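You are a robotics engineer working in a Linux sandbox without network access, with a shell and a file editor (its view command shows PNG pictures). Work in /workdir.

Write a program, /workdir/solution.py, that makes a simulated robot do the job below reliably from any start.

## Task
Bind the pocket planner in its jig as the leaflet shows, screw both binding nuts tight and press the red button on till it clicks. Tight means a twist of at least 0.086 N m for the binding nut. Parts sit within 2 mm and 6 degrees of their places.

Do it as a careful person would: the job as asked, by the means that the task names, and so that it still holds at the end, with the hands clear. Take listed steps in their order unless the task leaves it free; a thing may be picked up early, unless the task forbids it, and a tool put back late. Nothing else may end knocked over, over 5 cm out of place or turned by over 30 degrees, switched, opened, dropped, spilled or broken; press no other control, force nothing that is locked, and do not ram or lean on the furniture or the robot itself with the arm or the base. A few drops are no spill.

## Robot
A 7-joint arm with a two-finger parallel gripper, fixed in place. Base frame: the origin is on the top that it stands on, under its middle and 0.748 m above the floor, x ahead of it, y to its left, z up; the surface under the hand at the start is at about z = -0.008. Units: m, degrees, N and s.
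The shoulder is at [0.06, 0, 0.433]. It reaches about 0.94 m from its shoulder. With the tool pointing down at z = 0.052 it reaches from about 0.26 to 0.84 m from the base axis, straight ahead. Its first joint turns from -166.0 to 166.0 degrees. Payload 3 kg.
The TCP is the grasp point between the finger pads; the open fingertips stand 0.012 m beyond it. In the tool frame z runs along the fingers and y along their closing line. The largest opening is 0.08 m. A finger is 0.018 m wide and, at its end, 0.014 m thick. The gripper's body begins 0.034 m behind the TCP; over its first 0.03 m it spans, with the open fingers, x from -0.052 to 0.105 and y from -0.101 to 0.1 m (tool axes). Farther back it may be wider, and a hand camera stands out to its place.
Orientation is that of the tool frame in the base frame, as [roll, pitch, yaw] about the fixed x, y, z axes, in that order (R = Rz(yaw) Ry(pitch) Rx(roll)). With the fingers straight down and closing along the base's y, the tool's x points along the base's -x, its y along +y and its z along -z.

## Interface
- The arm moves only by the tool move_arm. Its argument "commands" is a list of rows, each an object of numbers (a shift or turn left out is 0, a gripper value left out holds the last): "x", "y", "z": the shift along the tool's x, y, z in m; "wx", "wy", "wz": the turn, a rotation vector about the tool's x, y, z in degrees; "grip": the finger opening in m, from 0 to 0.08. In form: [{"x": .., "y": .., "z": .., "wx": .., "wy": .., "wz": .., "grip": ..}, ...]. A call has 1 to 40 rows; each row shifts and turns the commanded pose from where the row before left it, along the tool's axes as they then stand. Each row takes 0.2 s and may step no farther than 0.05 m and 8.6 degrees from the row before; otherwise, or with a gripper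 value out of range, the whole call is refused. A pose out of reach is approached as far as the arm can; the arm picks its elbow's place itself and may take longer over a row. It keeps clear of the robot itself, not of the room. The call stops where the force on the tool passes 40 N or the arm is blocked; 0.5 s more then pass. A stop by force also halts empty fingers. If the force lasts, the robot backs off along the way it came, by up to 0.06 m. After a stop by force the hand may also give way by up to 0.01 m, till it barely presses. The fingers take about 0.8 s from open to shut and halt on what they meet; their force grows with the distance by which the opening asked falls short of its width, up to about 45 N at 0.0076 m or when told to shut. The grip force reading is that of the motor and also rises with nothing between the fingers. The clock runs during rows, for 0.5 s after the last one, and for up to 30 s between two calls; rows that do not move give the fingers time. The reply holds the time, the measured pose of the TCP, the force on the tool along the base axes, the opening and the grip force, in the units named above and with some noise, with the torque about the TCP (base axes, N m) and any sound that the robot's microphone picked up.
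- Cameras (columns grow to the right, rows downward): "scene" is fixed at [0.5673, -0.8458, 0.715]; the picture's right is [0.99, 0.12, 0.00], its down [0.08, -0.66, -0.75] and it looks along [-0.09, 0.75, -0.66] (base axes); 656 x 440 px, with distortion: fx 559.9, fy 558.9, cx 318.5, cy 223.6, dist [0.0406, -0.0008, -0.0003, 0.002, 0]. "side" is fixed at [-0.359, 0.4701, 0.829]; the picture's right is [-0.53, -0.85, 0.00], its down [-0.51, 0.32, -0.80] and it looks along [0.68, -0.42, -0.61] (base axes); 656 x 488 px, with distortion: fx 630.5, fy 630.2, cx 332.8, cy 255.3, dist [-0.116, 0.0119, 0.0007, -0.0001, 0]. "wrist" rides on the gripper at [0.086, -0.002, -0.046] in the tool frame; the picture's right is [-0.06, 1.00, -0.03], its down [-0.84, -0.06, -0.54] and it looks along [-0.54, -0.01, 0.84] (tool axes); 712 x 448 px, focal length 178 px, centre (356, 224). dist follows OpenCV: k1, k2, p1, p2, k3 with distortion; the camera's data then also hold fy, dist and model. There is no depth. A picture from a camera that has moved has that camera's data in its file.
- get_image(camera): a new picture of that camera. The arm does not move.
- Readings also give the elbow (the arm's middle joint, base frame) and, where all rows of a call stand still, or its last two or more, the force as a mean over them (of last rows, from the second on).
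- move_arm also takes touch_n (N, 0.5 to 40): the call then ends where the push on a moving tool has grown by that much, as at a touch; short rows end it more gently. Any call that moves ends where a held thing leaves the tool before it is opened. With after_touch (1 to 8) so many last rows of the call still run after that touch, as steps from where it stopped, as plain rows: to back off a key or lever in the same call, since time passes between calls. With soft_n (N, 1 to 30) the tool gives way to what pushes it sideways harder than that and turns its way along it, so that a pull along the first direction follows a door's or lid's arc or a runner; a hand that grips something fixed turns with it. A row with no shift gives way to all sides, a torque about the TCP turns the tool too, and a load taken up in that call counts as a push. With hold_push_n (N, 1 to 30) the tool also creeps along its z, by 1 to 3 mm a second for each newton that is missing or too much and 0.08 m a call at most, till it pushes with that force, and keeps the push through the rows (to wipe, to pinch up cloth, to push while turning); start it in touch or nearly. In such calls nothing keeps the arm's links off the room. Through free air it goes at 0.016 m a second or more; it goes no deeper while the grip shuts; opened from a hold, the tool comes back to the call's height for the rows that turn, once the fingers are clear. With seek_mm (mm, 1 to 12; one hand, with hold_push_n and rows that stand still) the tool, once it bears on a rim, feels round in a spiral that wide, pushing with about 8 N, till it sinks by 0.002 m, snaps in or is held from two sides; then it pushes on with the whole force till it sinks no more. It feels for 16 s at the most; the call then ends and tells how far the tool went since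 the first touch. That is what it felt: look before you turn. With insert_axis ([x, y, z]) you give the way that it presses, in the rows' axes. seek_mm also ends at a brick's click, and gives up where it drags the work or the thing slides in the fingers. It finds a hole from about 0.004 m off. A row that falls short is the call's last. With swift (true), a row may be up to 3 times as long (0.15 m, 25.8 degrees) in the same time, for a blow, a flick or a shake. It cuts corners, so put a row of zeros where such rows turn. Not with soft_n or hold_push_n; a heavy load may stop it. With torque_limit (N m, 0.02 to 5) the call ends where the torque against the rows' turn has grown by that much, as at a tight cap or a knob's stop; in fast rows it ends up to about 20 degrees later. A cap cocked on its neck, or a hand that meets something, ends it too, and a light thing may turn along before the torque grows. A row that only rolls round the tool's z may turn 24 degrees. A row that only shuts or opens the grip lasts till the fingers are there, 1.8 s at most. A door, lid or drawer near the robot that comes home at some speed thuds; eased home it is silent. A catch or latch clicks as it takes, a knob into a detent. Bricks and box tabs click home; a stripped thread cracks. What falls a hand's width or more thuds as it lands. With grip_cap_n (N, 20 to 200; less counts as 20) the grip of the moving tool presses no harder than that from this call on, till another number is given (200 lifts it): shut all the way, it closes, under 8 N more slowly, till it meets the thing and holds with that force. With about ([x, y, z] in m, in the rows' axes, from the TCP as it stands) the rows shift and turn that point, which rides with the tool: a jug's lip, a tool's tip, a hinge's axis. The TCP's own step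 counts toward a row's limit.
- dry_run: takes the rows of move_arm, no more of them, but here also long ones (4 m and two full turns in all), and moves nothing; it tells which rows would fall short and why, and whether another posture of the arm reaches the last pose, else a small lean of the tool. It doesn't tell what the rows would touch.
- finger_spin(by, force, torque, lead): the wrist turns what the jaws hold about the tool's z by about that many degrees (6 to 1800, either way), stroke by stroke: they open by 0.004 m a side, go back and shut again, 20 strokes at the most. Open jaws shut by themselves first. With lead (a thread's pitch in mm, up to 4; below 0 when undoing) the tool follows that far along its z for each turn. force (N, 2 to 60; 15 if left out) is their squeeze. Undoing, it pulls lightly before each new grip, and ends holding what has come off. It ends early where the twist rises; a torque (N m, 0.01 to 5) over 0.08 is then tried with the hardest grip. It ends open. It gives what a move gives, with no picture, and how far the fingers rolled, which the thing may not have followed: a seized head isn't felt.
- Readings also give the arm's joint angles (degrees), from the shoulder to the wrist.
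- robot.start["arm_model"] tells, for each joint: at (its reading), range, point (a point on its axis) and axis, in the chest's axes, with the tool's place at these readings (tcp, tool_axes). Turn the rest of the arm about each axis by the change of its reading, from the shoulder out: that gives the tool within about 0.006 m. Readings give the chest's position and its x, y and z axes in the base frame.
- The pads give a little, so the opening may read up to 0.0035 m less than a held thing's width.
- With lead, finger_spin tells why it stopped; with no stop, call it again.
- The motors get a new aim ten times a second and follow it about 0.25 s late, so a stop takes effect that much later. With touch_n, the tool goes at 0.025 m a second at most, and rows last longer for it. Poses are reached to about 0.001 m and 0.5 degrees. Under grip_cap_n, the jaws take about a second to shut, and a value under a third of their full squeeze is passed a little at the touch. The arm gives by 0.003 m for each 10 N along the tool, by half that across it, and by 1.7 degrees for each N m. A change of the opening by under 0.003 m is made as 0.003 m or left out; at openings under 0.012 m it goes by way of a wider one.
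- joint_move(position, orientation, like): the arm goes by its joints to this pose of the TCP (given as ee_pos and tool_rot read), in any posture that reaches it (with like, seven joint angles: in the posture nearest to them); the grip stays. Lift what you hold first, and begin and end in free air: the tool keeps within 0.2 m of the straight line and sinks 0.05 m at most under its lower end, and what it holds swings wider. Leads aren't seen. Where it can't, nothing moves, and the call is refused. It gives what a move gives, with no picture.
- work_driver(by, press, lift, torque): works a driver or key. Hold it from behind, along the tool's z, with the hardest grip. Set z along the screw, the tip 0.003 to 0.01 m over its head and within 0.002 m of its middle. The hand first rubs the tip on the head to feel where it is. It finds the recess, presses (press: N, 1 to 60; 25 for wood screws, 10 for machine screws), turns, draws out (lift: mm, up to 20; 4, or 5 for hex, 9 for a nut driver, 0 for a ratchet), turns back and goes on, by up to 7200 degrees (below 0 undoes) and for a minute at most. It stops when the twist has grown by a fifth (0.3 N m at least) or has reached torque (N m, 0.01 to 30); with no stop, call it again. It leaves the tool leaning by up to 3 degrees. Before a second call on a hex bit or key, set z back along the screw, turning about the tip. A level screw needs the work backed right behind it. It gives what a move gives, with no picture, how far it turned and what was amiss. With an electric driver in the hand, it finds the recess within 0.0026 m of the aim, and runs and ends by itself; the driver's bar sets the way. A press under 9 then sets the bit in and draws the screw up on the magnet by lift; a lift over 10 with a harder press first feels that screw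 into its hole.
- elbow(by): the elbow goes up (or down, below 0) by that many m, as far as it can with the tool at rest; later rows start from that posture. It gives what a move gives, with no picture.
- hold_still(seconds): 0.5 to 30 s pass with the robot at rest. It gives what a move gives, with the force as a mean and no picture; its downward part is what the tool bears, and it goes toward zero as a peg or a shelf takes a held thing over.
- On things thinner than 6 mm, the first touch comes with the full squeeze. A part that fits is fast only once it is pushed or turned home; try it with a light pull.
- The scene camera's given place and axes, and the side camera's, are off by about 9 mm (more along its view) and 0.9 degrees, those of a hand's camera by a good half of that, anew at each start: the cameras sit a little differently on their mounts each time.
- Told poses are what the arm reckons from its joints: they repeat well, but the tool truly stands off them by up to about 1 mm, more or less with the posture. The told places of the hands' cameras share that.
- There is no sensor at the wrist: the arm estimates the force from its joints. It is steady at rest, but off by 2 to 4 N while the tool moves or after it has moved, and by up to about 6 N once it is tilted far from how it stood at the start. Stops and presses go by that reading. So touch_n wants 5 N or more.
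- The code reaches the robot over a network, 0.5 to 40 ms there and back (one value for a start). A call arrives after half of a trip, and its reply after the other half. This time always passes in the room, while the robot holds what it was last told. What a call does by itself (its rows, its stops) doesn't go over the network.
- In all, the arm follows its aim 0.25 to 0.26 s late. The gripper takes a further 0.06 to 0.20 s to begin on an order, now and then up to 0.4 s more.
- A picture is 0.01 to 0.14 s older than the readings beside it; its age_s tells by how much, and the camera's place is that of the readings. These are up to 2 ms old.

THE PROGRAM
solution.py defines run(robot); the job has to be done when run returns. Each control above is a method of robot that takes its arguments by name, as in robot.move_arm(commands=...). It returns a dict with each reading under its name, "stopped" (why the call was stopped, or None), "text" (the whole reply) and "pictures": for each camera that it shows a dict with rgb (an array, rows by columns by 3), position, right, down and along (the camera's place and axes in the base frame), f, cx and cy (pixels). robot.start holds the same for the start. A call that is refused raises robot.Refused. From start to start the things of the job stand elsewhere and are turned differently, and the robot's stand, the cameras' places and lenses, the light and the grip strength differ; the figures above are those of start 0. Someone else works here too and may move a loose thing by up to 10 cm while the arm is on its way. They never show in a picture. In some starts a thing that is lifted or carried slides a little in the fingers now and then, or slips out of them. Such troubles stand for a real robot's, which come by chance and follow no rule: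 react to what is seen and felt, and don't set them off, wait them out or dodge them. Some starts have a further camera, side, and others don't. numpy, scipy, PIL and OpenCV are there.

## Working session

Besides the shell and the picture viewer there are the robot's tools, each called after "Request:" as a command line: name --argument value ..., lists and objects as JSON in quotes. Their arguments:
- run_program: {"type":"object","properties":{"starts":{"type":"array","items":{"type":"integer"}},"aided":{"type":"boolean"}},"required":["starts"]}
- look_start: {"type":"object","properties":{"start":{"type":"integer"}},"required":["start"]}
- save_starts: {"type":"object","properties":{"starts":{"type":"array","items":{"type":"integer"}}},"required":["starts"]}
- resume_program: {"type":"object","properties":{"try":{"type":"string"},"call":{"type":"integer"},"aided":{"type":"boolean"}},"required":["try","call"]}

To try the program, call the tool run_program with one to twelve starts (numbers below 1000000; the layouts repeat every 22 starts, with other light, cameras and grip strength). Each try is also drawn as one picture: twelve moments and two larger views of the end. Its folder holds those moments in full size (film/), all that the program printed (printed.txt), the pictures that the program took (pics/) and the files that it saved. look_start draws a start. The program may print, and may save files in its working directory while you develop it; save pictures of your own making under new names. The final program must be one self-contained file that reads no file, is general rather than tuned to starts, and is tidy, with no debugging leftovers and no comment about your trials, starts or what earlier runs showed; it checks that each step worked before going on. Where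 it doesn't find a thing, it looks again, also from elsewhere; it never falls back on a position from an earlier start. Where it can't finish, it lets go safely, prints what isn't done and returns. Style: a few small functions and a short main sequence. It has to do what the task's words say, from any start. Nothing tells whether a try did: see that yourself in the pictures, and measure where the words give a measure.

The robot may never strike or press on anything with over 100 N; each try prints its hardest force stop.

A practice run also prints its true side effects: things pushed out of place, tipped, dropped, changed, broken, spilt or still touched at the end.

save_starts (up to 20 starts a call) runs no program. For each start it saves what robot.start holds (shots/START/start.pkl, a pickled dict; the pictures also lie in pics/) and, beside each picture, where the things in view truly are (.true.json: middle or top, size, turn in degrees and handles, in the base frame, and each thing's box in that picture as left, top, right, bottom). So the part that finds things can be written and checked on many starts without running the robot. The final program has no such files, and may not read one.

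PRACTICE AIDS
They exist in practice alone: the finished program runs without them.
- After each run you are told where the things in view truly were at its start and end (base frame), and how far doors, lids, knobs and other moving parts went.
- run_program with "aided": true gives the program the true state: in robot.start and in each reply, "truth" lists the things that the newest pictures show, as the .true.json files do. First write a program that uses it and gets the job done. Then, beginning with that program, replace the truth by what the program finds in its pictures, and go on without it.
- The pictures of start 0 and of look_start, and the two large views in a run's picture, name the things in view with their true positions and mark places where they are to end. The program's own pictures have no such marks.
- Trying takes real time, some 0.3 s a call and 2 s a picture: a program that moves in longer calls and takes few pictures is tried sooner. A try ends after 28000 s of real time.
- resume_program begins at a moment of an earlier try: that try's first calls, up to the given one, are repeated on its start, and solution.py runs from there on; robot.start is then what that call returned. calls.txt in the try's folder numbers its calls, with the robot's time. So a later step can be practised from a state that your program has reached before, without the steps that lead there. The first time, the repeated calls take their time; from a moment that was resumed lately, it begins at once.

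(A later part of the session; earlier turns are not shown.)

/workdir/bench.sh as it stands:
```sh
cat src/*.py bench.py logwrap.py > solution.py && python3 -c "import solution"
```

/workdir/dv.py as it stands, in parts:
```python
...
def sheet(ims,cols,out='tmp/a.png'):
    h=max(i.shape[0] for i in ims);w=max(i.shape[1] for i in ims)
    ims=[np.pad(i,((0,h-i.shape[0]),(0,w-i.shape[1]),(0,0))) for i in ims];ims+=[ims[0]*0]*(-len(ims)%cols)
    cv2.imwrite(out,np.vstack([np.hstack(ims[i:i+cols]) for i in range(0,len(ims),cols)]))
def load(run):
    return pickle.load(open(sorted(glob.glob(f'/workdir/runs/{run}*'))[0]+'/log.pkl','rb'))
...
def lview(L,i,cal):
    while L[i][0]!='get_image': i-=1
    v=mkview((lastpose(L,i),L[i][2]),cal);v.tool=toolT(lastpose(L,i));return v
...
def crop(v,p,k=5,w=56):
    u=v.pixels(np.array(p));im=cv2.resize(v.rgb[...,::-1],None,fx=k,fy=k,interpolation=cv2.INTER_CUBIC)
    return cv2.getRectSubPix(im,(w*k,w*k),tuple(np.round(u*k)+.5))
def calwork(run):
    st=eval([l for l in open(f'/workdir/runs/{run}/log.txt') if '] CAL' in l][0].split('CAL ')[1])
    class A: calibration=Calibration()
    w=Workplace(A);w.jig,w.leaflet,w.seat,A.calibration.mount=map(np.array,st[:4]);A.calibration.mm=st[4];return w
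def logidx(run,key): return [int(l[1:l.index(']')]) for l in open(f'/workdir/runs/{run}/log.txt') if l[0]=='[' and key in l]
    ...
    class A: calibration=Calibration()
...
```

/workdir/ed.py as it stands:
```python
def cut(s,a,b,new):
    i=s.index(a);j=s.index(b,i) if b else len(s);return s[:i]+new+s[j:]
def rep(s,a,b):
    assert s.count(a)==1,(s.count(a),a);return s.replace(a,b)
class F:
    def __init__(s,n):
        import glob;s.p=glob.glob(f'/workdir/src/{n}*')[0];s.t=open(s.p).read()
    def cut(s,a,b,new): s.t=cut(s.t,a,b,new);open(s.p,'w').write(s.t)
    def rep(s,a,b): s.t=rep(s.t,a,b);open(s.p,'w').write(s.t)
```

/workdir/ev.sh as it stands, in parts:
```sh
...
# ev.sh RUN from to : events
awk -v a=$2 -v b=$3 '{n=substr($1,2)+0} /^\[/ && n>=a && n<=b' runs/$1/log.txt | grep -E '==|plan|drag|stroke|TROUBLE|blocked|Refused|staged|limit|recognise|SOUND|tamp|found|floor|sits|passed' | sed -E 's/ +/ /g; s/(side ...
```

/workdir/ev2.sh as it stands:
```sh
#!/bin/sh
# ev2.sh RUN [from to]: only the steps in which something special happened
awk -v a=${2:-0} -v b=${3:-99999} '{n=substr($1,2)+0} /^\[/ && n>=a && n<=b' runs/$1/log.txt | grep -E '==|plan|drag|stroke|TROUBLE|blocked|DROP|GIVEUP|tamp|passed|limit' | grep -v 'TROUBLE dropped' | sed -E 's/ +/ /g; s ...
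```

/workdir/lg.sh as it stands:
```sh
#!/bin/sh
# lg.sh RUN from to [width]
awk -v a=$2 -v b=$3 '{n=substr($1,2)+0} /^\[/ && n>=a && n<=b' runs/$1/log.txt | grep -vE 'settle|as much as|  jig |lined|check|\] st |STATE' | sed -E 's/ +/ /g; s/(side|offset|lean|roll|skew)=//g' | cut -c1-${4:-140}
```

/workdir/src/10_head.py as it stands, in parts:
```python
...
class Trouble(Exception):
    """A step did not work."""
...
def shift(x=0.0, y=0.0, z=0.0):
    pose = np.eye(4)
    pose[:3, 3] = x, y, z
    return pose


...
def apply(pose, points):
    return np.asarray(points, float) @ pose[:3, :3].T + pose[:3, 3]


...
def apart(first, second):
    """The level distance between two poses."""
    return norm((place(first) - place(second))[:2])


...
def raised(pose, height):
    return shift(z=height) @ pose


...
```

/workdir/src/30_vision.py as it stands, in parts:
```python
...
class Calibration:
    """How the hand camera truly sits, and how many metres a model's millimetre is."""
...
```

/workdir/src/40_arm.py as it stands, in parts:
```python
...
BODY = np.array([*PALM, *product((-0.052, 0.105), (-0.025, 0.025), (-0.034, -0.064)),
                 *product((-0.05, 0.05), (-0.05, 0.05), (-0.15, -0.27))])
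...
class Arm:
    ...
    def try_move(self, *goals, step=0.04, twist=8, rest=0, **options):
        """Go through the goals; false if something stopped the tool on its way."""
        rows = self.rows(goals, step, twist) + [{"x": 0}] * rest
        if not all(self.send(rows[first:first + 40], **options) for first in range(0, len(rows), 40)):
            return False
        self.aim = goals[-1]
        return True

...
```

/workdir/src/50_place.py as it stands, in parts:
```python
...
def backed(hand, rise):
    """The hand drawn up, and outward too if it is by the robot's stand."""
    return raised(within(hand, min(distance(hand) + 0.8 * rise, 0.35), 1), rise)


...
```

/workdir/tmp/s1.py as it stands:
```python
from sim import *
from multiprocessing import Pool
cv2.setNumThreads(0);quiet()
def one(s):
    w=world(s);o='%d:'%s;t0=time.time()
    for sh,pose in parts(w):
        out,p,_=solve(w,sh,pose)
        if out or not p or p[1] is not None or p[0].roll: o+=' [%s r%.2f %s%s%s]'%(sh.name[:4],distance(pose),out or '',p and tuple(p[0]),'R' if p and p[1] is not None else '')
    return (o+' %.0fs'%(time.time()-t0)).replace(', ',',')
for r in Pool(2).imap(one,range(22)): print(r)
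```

```bash
cd /workdir && python3 - <<'E'
from ed import F
a=F('40')
a.rep('''    """Whether the arm is neither overstretched at this pose, nor so folded up that its wrist flips over."""
''','''    """Whether the hand is off the robot's stand, with the arm neither overstretched nor so folded that its wrist flips."""
''')
a.rep('''    return 0.238 < np.hypot(out, down) < 0.718 and out > 0.76 * down
''','''    on_stand = (abs(apply(hand, BODY) - STAND_MIDDLE) < STAND_HALF).all(1).any()
    return 0.238 < np.hypot(out, down) < 0.718 and out > 0.76 * down and not on_stand
''')
a.rep("SHOULDER = np.array([0.06, 0, 0.433])\n","SHOULDER = np.array([0.06, 0, 0.433])\nSTAND_MIDDLE, STAND_HALF = (0, 0.042, 0), (0.137, 0.16, 0.087)\n")
F('50').rep(".whole + 0.1, 0.5)",".whole + 0.04, 0.5)")
F('60').rep('''                return arm.try_move(raised(arm.aim, 0.015), backed(arm.aim, 0.05))
        raise Trouble(f"the {sheet.name} is out of reach")
''','''                arm.try_move(raised(arm.aim, 0.015), backed(arm.aim, 0.05))
                return
''')
E
python3 tmp/s1.py | grep -E 'R\]|\(\(|None'; sh bench.sh; python3 lint.py | grep -v _
```

```text
2: [purp r0.18 (-90,42,35,0)R] [page r0.23 (-90,0,0,4)] 0s
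4: [purp r0.63 (-90,-23,-20,4)] [page r0.79 (-90,-12,0,4)] [yell r0.83 [((0,0),(0,40),0),((19,0),(0,15),0)](-90,23,20,-4)] 6s
5: [oran r0.80 [((0,0),(0,0),-20)](-90,23,20,0)] 0s
11: [page r0.53 (-90,42,20,-4)R] 0s
12: [page r0.79 (-90,0,0,4)] [yell r0.82 [((0,0),(0,0),35)](-90,23,20,0)] [page r0.19 [((0,0),(0,0),-20)](-90,42,35,0)R] 0s
18: [gree r0.72 (-90,42,35,4)R] [page r0.79 (-90,0,0,4)] [oran r0.78 (-90,0,0,4)] 0s
no attr Workplace armed 1624
```

Request:
run_program --starts '[4,13,15,20]' --aided true

```text
start 4: the program ran to its end; ended at 7188 s after 4594 calls; force stops 5, the hardest at 40 N; side effects: none; picture: runs/035_start4/film.png
truly, at the start (base frame, m): binding jig middle [0.451, 0.393, 0.008], turned 5.0 degrees; back cover middle [0.328, 0.251, 0.028], turned -84.0 degrees; page block middle [0.125, 0.4, 0.008], turned 16.0 degrees; pink divider middle [0.602, 0.411, 0.007], turned -180.0 degrees; page block middle [0.14, 0.271, 0.008], turned 6.0 degrees; purple divider middle [0.624, 0.266, 0.007], turned -9.0 degrees; page block middle [0.298, 0.417, 0.008], turned 12.0 degrees; green divider middle [0.704, 0.284, 0.007], turned -6.0 degrees; page block middle [0.789, 0.299, 0.008], turned 8.0 degrees; yellow divider middle [0.773, 0.431, 0.007], turned -176.0 degrees; page block middle [0.226, 0.274, 0.008], turned -175.0 degrees; orange divider middle [0.691, 0.421, 0.007], turned -167.0 degrees; front cover middle [0.213, 0.406, 0.009], turned -2.0 degrees; binding nut middle [0.422, 0.23, 0.004], turned -16.0 degrees; binding nut middle [0.551, 0.246, -0.004], turned 129.0 degrees; cover button middle [0.495, 0.213, 0.003], turned -151.0 degrees
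truly, at the end (base frame, m): binding jig middle [0.464, 0.395, 0.008], turned 1.0 degrees; back cover middle [0.465, 0.395, 0.042], turned 1.0 degrees; page block middle [0.464, 0.395, 0.027], turned 1.0 degrees; pink divider middle [0.465, 0.391, 0.025], turned 1.0 degrees; page block middle [0.114, 0.266, 0.008], turned 7.0 degrees; purple divider middle [0.621, 0.324, -0.001], turned -19.0 degrees; page block middle [0.479, 0.397, 0.041], turned -179.0 degrees; green divider middle [0.465, 0.392, 0.034], turned 1.0 degrees; page block middle [0.465, 0.396, 0.037], turned 1.0 degrees; yellow divider middle [0.829, 0.391, 0.007], turned -157.0 degrees; page block middle [0.489, 0.402, 0.031], turned 14.0 degrees; orange divider middle [0.09, 0.375, 0.007], turned 12.0 degrees; front cover middle [0.174, 0.399, 0.009], turned 10.0 degrees; binding nut middle [0.422, 0.23, 0.004], turned -16.0 degrees; binding nut middle [0.641, 0.311, 0.006], turned -127.0 degrees; cover button middle [0.495, 0.213, 0.003], turned -151.0 degrees

start 13: the program ran to its end; ended at 3462 s after 1864 calls; force stops 2, the hardest at 51 N; side effects: none; picture: runs/035_start13/film.png
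truly, at the start (base frame, m): binding jig middle [0.523, 0.24, 0.006], turned -4.0 degrees; back cover middle [0.363, 0.123, 0.026], turned -178.0 degrees; page block middle [0.823, 0.101, 0.008], turned -166.0 degrees; pink divider middle [0.744, 0.235, 0.007], turned 165.0 degrees; page block middle [0.261, 0.304, 0.008], turned -4.0 degrees; purple divider middle [0.651, 0.1, 0.007], turned -2.0 degrees; page block middle [0.35, 0.298, 0.008], turned 173.0 degrees; green divider middle [0.652, 0.228, 0.007], turned -172.0 degrees; page block middle [0.172, 0.173, 0.008], turned -10.0 degrees; yellow divider middle [0.827, 0.233, 0.007], turned -2.0 degrees; page block middle [0.26, 0.171, 0.008], turned 178.0 degrees; orange divider middle [0.734, 0.094, 0.007], turned -169.0 degrees; front cover middle [0.175, 0.307, 0.009], turned -178.0 degrees; binding nut middle [0.445, 0.083, 0.004], turned 105.0 degrees; binding nut middle [0.512, 0.084, 0.004], turned 175.0 degrees; cover button middle [0.555, 0.098, 0.003], turned 119.0 degrees
truly, at the end (base frame, m): binding jig middle [0.514, 0.243, 0.006], turned -8.0 degrees; back cover middle [0.514, 0.244, 0.037], turned -8.0 degrees; page block middle [0.514, 0.244, 0.033], turned -8.0 degrees; pink divider middle [0.513, 0.24, 0.025], turned -8.0 degrees; page block middle [0.514, 0.243, 0.027], turned -8.0 degrees; purple divider middle [0.513, 0.24, 0.03], turned -8.0 degrees; page block middle [0.514, 0.244, 0.022], turned -8.0 degrees; green divider middle [0.513, 0.24, 0.035], turned -8.0 degrees; page block middle [0.514, 0.243, 0.043], turned -8.0 degrees; yellow divider middle [0.513, 0.239, 0.041], turned -8.0 degrees; page block middle [0.514, 0.244, 0.038], turned -8.0 degrees; orange divider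 middle [0.514, 0.239, 0.046], turned -8.0 degrees; front cover middle [0.514, 0.243, 0.05], turned -8.0 degrees; binding nut middle [0.5, 0.275, 0.055], turned -172.0 degrees; binding nut middle [0.492, 0.218, 0.055], turned -28.0 degrees; cover button middle [0.561, 0.142, -0.002], turned -139.0 degrees

start 15: the program ran to its end; ended at 9228 s after 4032 calls; force stops 2, the hardest at 81 N; side effects: none; picture: runs/035_start15/film.png
truly, at the start (base frame, m): binding jig middle [0.535, -0.038, 0.017], turned -42.0 degrees; back cover middle [0.349, -0.036, 0.038], turned 126.0 degrees; page block middle [0.34, 0.224, 0.018], turned 121.0 degrees; pink divider middle [0.628, -0.329, 0.017], turned 151.0 degrees; page block middle [0.408, 0.155, 0.018], turned 150.0 degrees; purple divider middle [0.552, -0.272, 0.017], turned 120.0 degrees; page block middle [0.699, -0.378, 0.018], turned 136.0 degrees; green divider middle [0.794, -0.269, 0.017], turned -7.0 degrees; page block middle [0.236, 0.123, 0.018], turned 126.0 degrees; yellow divider middle [0.712, -0.208, 0.017], turned -23.0 degrees; page block middle [0.475, 0.079, 0.018], turned 147.0 degrees; orange divider middle [0.648, -0.154, 0.017], turned -36.0 degrees; front cover middle [0.296, 0.049, 0.02], turned 134.0 degrees; binding nut middle [0.372, -0.132, 0.013], turned -25.0 degrees; binding nut middle [0.418, -0.204, 0.013], turned 103.0 degrees; cover button middle [0.395, -0.161, 0.012], turned -90.0 degrees
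truly, at the end (base frame, m): binding jig middle [0.54, -0.033, 0.017], turned -43.0 degrees; back cover middle [0.499, 0.048, 0.041], turned 149.0 degrees; page block middle [0.5, 0.047, 0.035], turned 148.0 degrees; pink divider middle [0.502, 0.051, 0.027], turned 148.0 degrees; page block middle [0.5, 0.047, 0.03], turned 148.0 degrees; purple divider middle [0.502, 0.051, 0.033], turned 148.0 degrees; page block middle [0.5, 0.049, 0.045], turned 149.0 degrees; green divider middle [0.719, -0.209, 0.01], turned -42.0 degrees; page block middle [0.5, 0.048, 0.04], turned 149.0 degrees; yellow divider middle [0.502, 0.052, 0.042], turned 149.0 degrees; page block middle [0.5, 0.047, 0.024], turned 148.0 degrees; orange divider middle [0.725, -0.202, 0.009], turned -41.0 degrees; front cover middle [0.423, 0.075, 0.019], turned 124.0 degrees; binding nut middle [0.372, -0.132, 0.013], turned -25.0 degrees; binding nut middle [0.499, 0.012, 0.066], turned -112.0 degrees; cover button middle [0.395, -0.161, 0.012], turned -90.0 degrees

start 20: the program ran to its end; ended at 1990 s after 1092 calls; force stops 0; side effects: none; picture: runs/035_start20/film.png
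truly, at the start (base frame, m): binding jig middle [0.323, 0.322, 0.016], turned -88.0 degrees; back cover middle [0.14, 0.463, 0.029], turned -47.0 degrees; page block middle [0.306, 0.695, 0.017], turned 114.0 degrees; pink divider middle [0.406, -0.002, 0.016], turned 119.0 degrees; page block middle [0.317, 0.612, 0.017], turned 120.0 degrees; purple divider middle [0.249, 0.037, 0.016], turned -69.0 degrees; page block middle [0.33, 0.523, 0.017], turned 106.0 degrees; green divider middle [0.219, 0.114, 0.016], turned -73.0 degrees; page block middle [0.272, -0.046, 0.017], turned -56.0 degrees; yellow divider middle [0.355, 0.158, 0.016], turned 87.0 degrees; page block middle [0.189, 0.592, 0.017], turned -63.0 degrees; orange divider middle [0.38, 0.073, 0.016], turned -64.0 degrees; front cover middle [0.175, 0.683, 0.018], turned -77.0 degrees; binding nut middle [0.16, 0.346, 0.014], turned 46.0 degrees; binding nut middle [0.164, 0.23, 0.014], turned -134.0 degrees; cover button middle [0.172, 0.268, 0.013], turned 12.0 degrees
truly, at the end (base frame, m): binding jig middle [0.323, 0.322, 0.016], turned -88.0 degrees; back cover middle [0.323, 0.322, 0.048], turned -88.0 degrees; page block middle [0.324, 0.322, 0.049], turned -88.0 degrees; pink divider middle [0.319, 0.322, 0.035], turned -88.0 degrees; page block middle [0.323, 0.322, 0.038], turned -88.0 degrees; purple divider middle [0.32, 0.322, 0.04], turned -88.0 degrees; page block middle [0.323, 0.322, 0.032], turned -88.0 degrees; green divider middle [0.32, 0.322, 0.046], turned -88.0 degrees; page block middle [0.324, 0.322, 0.054], turned -88.0 degrees; yellow divider middle [0.32, 0.322, 0.051], turned -87.0 degrees; page block middle [0.323, 0.322, 0.043], turned -88.0 degrees; orange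 divider middle [0.32, 0.322, 0.057], turned -88.0 degrees; front cover middle [0.324, 0.322, 0.061], turned -88.0 degrees; binding nut middle [0.352, 0.342, 0.066], turned 172.0 degrees; binding nut middle [0.293, 0.34, 0.066], turned 120.0 degrees; cover button middle [0.324, 0.311, 0.065], turned 43.0 degrees
```

```bash
cd /workdir; cat > bs.py <<'E'
"""bs.py RUN : one token per event for each part of a bench run"""
import sys,re,glob
for r in sorted(glob.glob(f'runs/{sys.argv[1]}*')):
    o='';new=True
    for l in open(r+'/log.txt'):
        if l[0]!='[': continue
        n=l[1:l.index(']')];t=l[l.index(']')+1:].strip()
        if t.startswith('=='): o+=f' [{n} {t[3:7]}]' if new else '|';new=False
        elif t[:3] in('st ','STA'): new=True
        for k,c in (('DROP','v'),('drag','d'),('blocked','b'),('GIVEUP','XXX'),('tamp','t'),('hover','p'),('floor','p'),('passed its','!')):
            if t.startswith(k) or k[0]=='p' and k in t: o+=c
        if t.startswith('TROUBLE') and 'dropped' not in t: o+='('+t.split()[-1]+')'
        if 'Traceback' in t: o+=' CRASH'
    print(r[5:],o)
E
python3 bs.py 035
```

```text
035_start13  [34 back]dpv|p [121 page]pv|pt [179 pink]pv|pt [233 page]pv|ddddpp [429 purp]pv|dddddddd(taken)|dddddddd(taken)|dddddd!dd(taken)|dd!ppt [945 page]pp [995 gree]pv|p [1046 page]p [1078 yell]dppv|ddddpp [1253 page]pp [1315 oran]pv|p [1363 fron]pv|pt [1424 bind]pv|p [1511 bind]pv|p [1603 butt]pv|pp(fingers)|pp(fingers)|pp(fingers)|p(fingers)|pp(fingers)XXX
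035_start15  [32 back]pv|p [79 page]pt [116 pink]pv|p [171 page]pv|p [230 purp]pv|pbp(divider)|dp [333 page]pv|p(fingers)|p [407 gree]pv|dddddddd(taken)|d(in)|(in)|(in)|(in)XXX [643 page]p|p|p(fingers)|p|p|pXXX [812 yell]ppv|p(place)|pt|pt|pt|ptXXX [1308 page]p(place)|p(place)|p(place)|p(fingers)|pp(fingers)|p(fingers)XXX [2204 oran](in)|p(in)|!!(one)|d(in)|pdpdpdpd(taken)|pdp!!(one)XXX [2830 fron]pv|p(place)|p(place)|p(place)|p(place)|p(fingers)XXX [3697 bind]pv|p|p|p(on)|p(on)|p(on)XXX
035_start20  [32 back]pv|p [90 page]pt [124 pink]pv|ppt [201 page]pv|p [253 purp]pv|p [304 page]pv|pbpp [389 gree]pv|p [437 page]pv|p [488 yell]pv|p [546 page]p [576 oran]pv|p [624 fron]pv|ddpp [731 bind]pv|p [819 bind]pv|p|p [961 butt]pv|ppp
035_start4  [35 back]p(fingers)|p [80 page]pv|dddd!dd!dd(taken)|ddddddd!d!(taken)|dd!dddddd(taken)|dddddddd(taken)|dddddddd(taken)XXX [874 pink]pv|pt [930 page]dddp(fingers)|pt [1054 purp]pv|p(short)|p(short)|p(short)|p(short)|p(short)XXX [1177 page]pbpbdddpbpbd(taken)|pbpbdp|p|p|p|p(fingers)XXX [1532 gree]pv|dddddddd(taken)|ddpt|pt|pt|ptXXX [2034 page]pp(fingers)|dddp(seen)|p(place)|p(place)|p(place)|p(place)XXX [2744 yell]dddddddd(taken)|dddddddd(taken)|dddddddd(taken)|ddd(in)|(in)|(in)XXX [3223 page]pv|p(fingers)|p(place)|p(fingers)|p(fingers)|p(fingers)XXX [3561 oran]dppv|dp(place)|dp(fingers)|p(short)|pp(short)|p(short)XXX [4012 fron]pv|pp(short)|p(short)|p(short)|p(short)|p(short)XXX [4307 bind]pv|pp(short)|ppp(short)|ppp(short)|pp(short)|(fingers)XXX
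```

```bash
cd /workdir; ls -l --time-style=+%H:%M runs/03[45]*/log.txt | awk '{print $6,$7}' | tr '\n' ' '; cat > dr.py <<'E'
"""dr.py RUN from to [max]: crops of the find views, with the drag that followed"""
from dv import *
import re
ims=[];A=sys.argv[1:]
for run,a,b in zip(A[::3],A[1::3],A[2::3]):
    L=load(run);c=Calibration();c.mm=.001
    lines=open(f'runs/{run}/log.txt').read().split('\n');name=None
    for l in lines:
        if not l.startswith('['): continue
        i=int(l[1:l.index(']')])
        if '] == ' in l: name=l.split('== ')[1]
        if int(a)<=i<=int(b) and ' drag (' in l:
            j=max(k for k in logidx(run,'recognise') if k<=i);v=lview(L,j-1,c)
            T=[t for t in L[j-1][2]['truth'] if t['name']==name];t=min(T,key=lambda t:apart(shift(*t['centre']),v.tool@shift(.03,0,.1)))
            im=cv2.resize(crop(v,t['centre'],1,250),(230,230),interpolation=cv2.INTER_AREA)
            txt=re.sub(r'\.\d*| (?=[-\d(])','',l.split('drag ')[1].split(' to ')[0]);tl=re.sub(r'\.\d*','',l.split('tilt')[1])
            cv2.putText(im,'%d %s'%(i,txt),(2,12),0,.38,(0,0,255));cv2.putText(im,tl,(2,224),0,.38,(0,0,255));ims.append(im)
    del L
sheet(ims[:18],6)
E
python3 dr.py 035_start13 233 560 035_start13 1130 1250
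```

```text
22:52 runs/034_start12/log.txt 22:36 runs/034_start5/log.txt 00:03 runs/035_start13/log.txt 04:42 runs/035_start15/log.txt 23:45 runs/035_start20/log.txt 00:41 runs/035_start4/log.txt 
```

View /workdir/tmp/a.png

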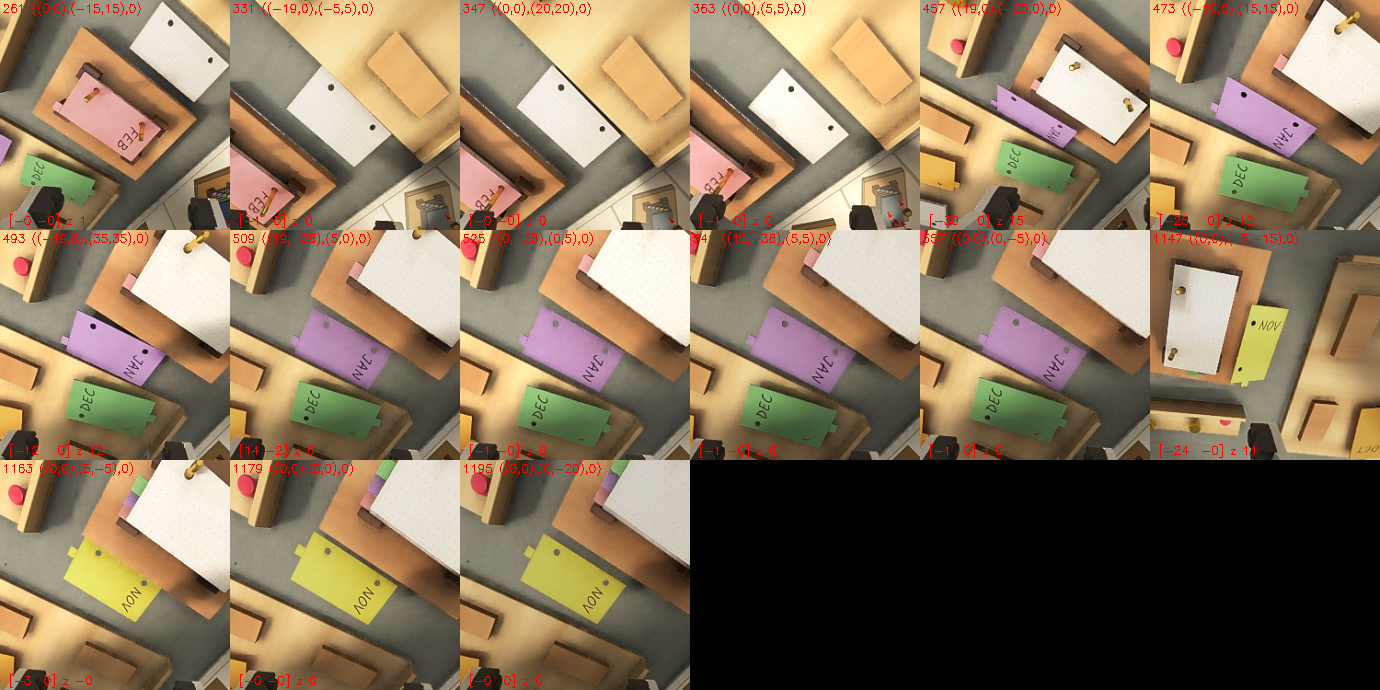

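```bash
cd /workdir && ./lg.sh 035_start15 345 407 110 | grep -vE 'tray|lower left|change' ; ./lg.sh 035_start15 643 720 110 | grep -vE 'tray|change|held'; grep -E '^\[(40[0-7]|6[0-9][0-9])\] +check' runs/035_start15/log.txt | sed -E 's/ +/ /g' | cut -c1-90
```

```text
[345] hover [ 0.32 -0.02 -0.42 -0.52 -0.21 0.04] 0.9918 0.8475
[349] DROP [-181.77 44.95 70.3 ]
[349] TROUBLE dropped
[356] == page block
[361] recognise 0 [(190, 20, 0)]
[363] plan Grasp(-90, 0, 0, 0) 2 r 0.3797 tilt [-0.73 0.06] z 17.48 
[368] hover [ 0.3 0.17 -0.99 -0.25 -0.7 0.03] 1 0.8667
[372] STOP move_arm stopped in row 13: the held thing left the tool; the commanded pose is now the measured on
[372] TROUBLE it slipped out of the fingers
[379] == page block
[384] recognise 0 [(185, 25, 0)]
[386] plan Grasp(90, 0, 0, 0) 2 r 0.422 tilt [ 1.67 -2.03] z 19.64 
[391] hover [-0.07 0.77 -0.23 0.17 -0.23 -0.03] 1 0.8
[396] held [-0.71 0.07 -0.23 -0.19 0.55 0.28] 0.9508 0.9455
[399] held [ 0.08 0.24 0.24 0.03 -0.04 0. ] 0.9672 0.9636
[401] held [-0.01 -0.05 -0.11 -0.04 -0.05 0.05] 0.9669 0.6727
[401] down [ 0.51 0.24 0.19 0.04 -0.03 0.05]
[407] == green divider
[643] GIVEUP the green divider is not in its place
[643] == page block
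[648] recognise 0 [(195, 0, 0)]
[650] plan Grasp(-90, -23, 0, 0) 2 r 0.2152 tilt [0.09 0. ] z 17.43 
[655] hover [ 0.29 0.2 -0.76 0.01 0.15 0.04] 0.9792 0.8727
[672] lower left 15.58 height 33.39
[674] lower left 0.5828 height 18.99
[675] down [ 0.12 0.01 1.17 0.29 0.26 -0.21]
[679] == page block
[684] recognise 4 [(150, 20, 0)]
[686] plan Grasp(-90, 0, 0, 0) 2 r 0.4767 tilt [-0.67 0.16] z 47.38 
[691] hover [-0.15 1.06 -0.63 -0.33 -1.64 -0.01] 0.9098 0.65
[700] lower left 0.3078 height 18.15
[701] down [ 0.23 0.13 0.43 -0. 0.18 -0.14]
[705] == page block
[710] recognise 0 [(160, 0, 0)]
[712] plan Grasp(-90, 0, 0, 0) 2 r 0.4776 tilt [-0.04 -0.12] z 47.13 
[717] hover [ 0.32 0.25 -0.38 -0.09 -0.75 -0.03] 0.9426 0.6667
[407] check [ 0.52 -1.7 1.12 -0.08 0.2 0.04] 1 0.8333 [0.02 0.89] posts [-0.02 0.39 -0.55]
[607] check [ 0.54 -1.6 -0.29 -0.29 0.08 0.19] 1 0.7708 [0.06 0.91] posts [-0.09 0.13 -0.7
[619] check [ 0.55 -1.57 -0.32 -0.23 0.03 0.18] 1 0.7917 [0.01 0.88] posts [-0.15 0.21 -0.
[631] check [ 0.53 -1.59 -0.17 -0.57 -0.04 0.09] 1 0.8125 [0.02 0.89] posts [-0.19 0.28 -0
[643] check [ 0.65 -1.6 -0.57 -0.19 0.2 0.13] 1 0.8125 [0.01 0.89] posts [-0.02 0.22 -0.71
[679] check [-0.04 0.08 1.29 -0.08 0.4 -0.32] 1 0.7292 [0.02 0.9 ] posts [ 0.34 0.53 -0.43
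```

```bash
cd /workdir && ls && cat build.sh bench.sh && wc -l src/* && cat logwrap.py && cat bench.py
```

```text
bench.py
bench.sh
bs.py
build.sh
crop.py
dr.py
drops.py
dv.py
e1.py
e2.py
e3.py
e4.py
e5.py
e6.py
e7.py
e8.py
ed.py
ev.sh
ev2.sh
exp_base.py
f1.py
g1.py
jt.py
lg.sh
lint.py
logwrap.py
mfit.py
mkres.py
mont.py
old
pics
pics.py
res.sh
runs
shots
sim.py
slips.py
sm.sh
solution.py
src
start0
t1.py
t10.py
t11.py
t2.py
t3.py
t4.py
t5.py
t6.py
t7.py
t8.py
t9.py
tail.py
tmp
truth.py
vt.py
cat src/*.py logwrap.py > solution.py && python -c "import solution"
cat src/*.py bench.py logwrap.py > solution.py && python3 -c "import solution"
  118 src/10_head.py
   61 src/20_models.py
  331 src/30_vision.py
  191 src/40_arm.py
   84 src/45_ground.py
  261 src/50_place.py
  334 src/60_sheets.py
  207 src/70_fittings.py
   30 src/90_main.py
 1617 total


# ---- development logging (not part of the final program)
import pickle as _pk, traceback as _tb
np.set_printoptions(suppress=True, linewidth=200, precision=2)
_LOG, _TXT = [], []
def say(*a):
    _TXT.append('[%d] ' % len(_LOG) + ' '.join('%.4g' % x if isinstance(x, float) else str(x) for x in a))
class _Spy:
    def __init__(s, r):
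        s.r, s.start, s.Refused = r, r.start, r.Refused
        _LOG.append(('start', {}, r.start))
    def __getattr__(s, n):
        def f(**k):
            o = getattr(s.r, n)(**k); _LOG.append((n, k, o))
            if o.get('stopped'): say('   STOP', n, o['stopped'][:150], o.get('ft_force'))
            if o.get('heard'): say('   SOUND', o['heard'])
            return o
        return f
def truth_now(name, near=(0, 0, 0)):
    for n, k, o in reversed(_LOG):
        c = [t for t in o.get('truth') or [] if t['name'] == name]
        if c: return min(c, key=lambda t: norm(np.array(t['centre']) - near))
_run = run
def run(robot):
    _LOG.clear(); _TXT.clear()
    try: _run(_Spy(robot))
    except Exception: say(_tb.format_exc()); print(_tb.format_exc()[-300:])
    open('log.txt', 'w').write('\n'.join(_TXT) + '\n'); _pk.dump(_LOG, open('log.pkl', 'wb'))
def err(a, b):
    d = inv(b) @ a; return np.r_[place(d) * 1e3, rotvec(d)]


# ---- drop bench (development only): lets each part fall once on its way
_rng, _dropped = np.random.default_rng(), set()
_carry, _persist = Workplace.carry, Handler.persist
def _bench_persist(self, part, attempt, done):
    self.work.armed = _rng.random() < (0.5 if part.model is PAGE else 1)
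    try: _persist(self, part, attempt, done)
    except Trouble as t:
        say('GIVEUP', t)
        if part.model is BACK or part.colour not in TINTS: raise
        self.work.loose = [e for e in self.work.loose if self.work.on_riser(e[1])]
        self.work.stack -= part.model[0].top
def _bench_carry(self, goal):
    if getattr(self, 'armed', 0) and apart(goal, self.jig) < 0.06:
        self.armed, arm = False, self.arm
        rows = arm.rows(self.route(arm.aim, goal), 0.04, 8)[:-1]
        k = int(_rng.integers(3, max(len(rows) - 1, 4)))
        rows = rows[:k + 2]; rows[min(k, len(rows) - 1)]['grip'] = min(arm.reply['opening'] + 0.01, 0.08)
        for first in range(0, len(rows), 40): arm.send(rows[first:first + 40])
        arm.aim = arm.pose
        say('DROP', apply(inv(self.jig), place(arm.pose)) * 1e3)
        raise Trouble('dropped')
    _carry(self, goal)
Workplace.carry, Handler.persist = _bench_carry, _bench_persist
print = lambda *a: None
```

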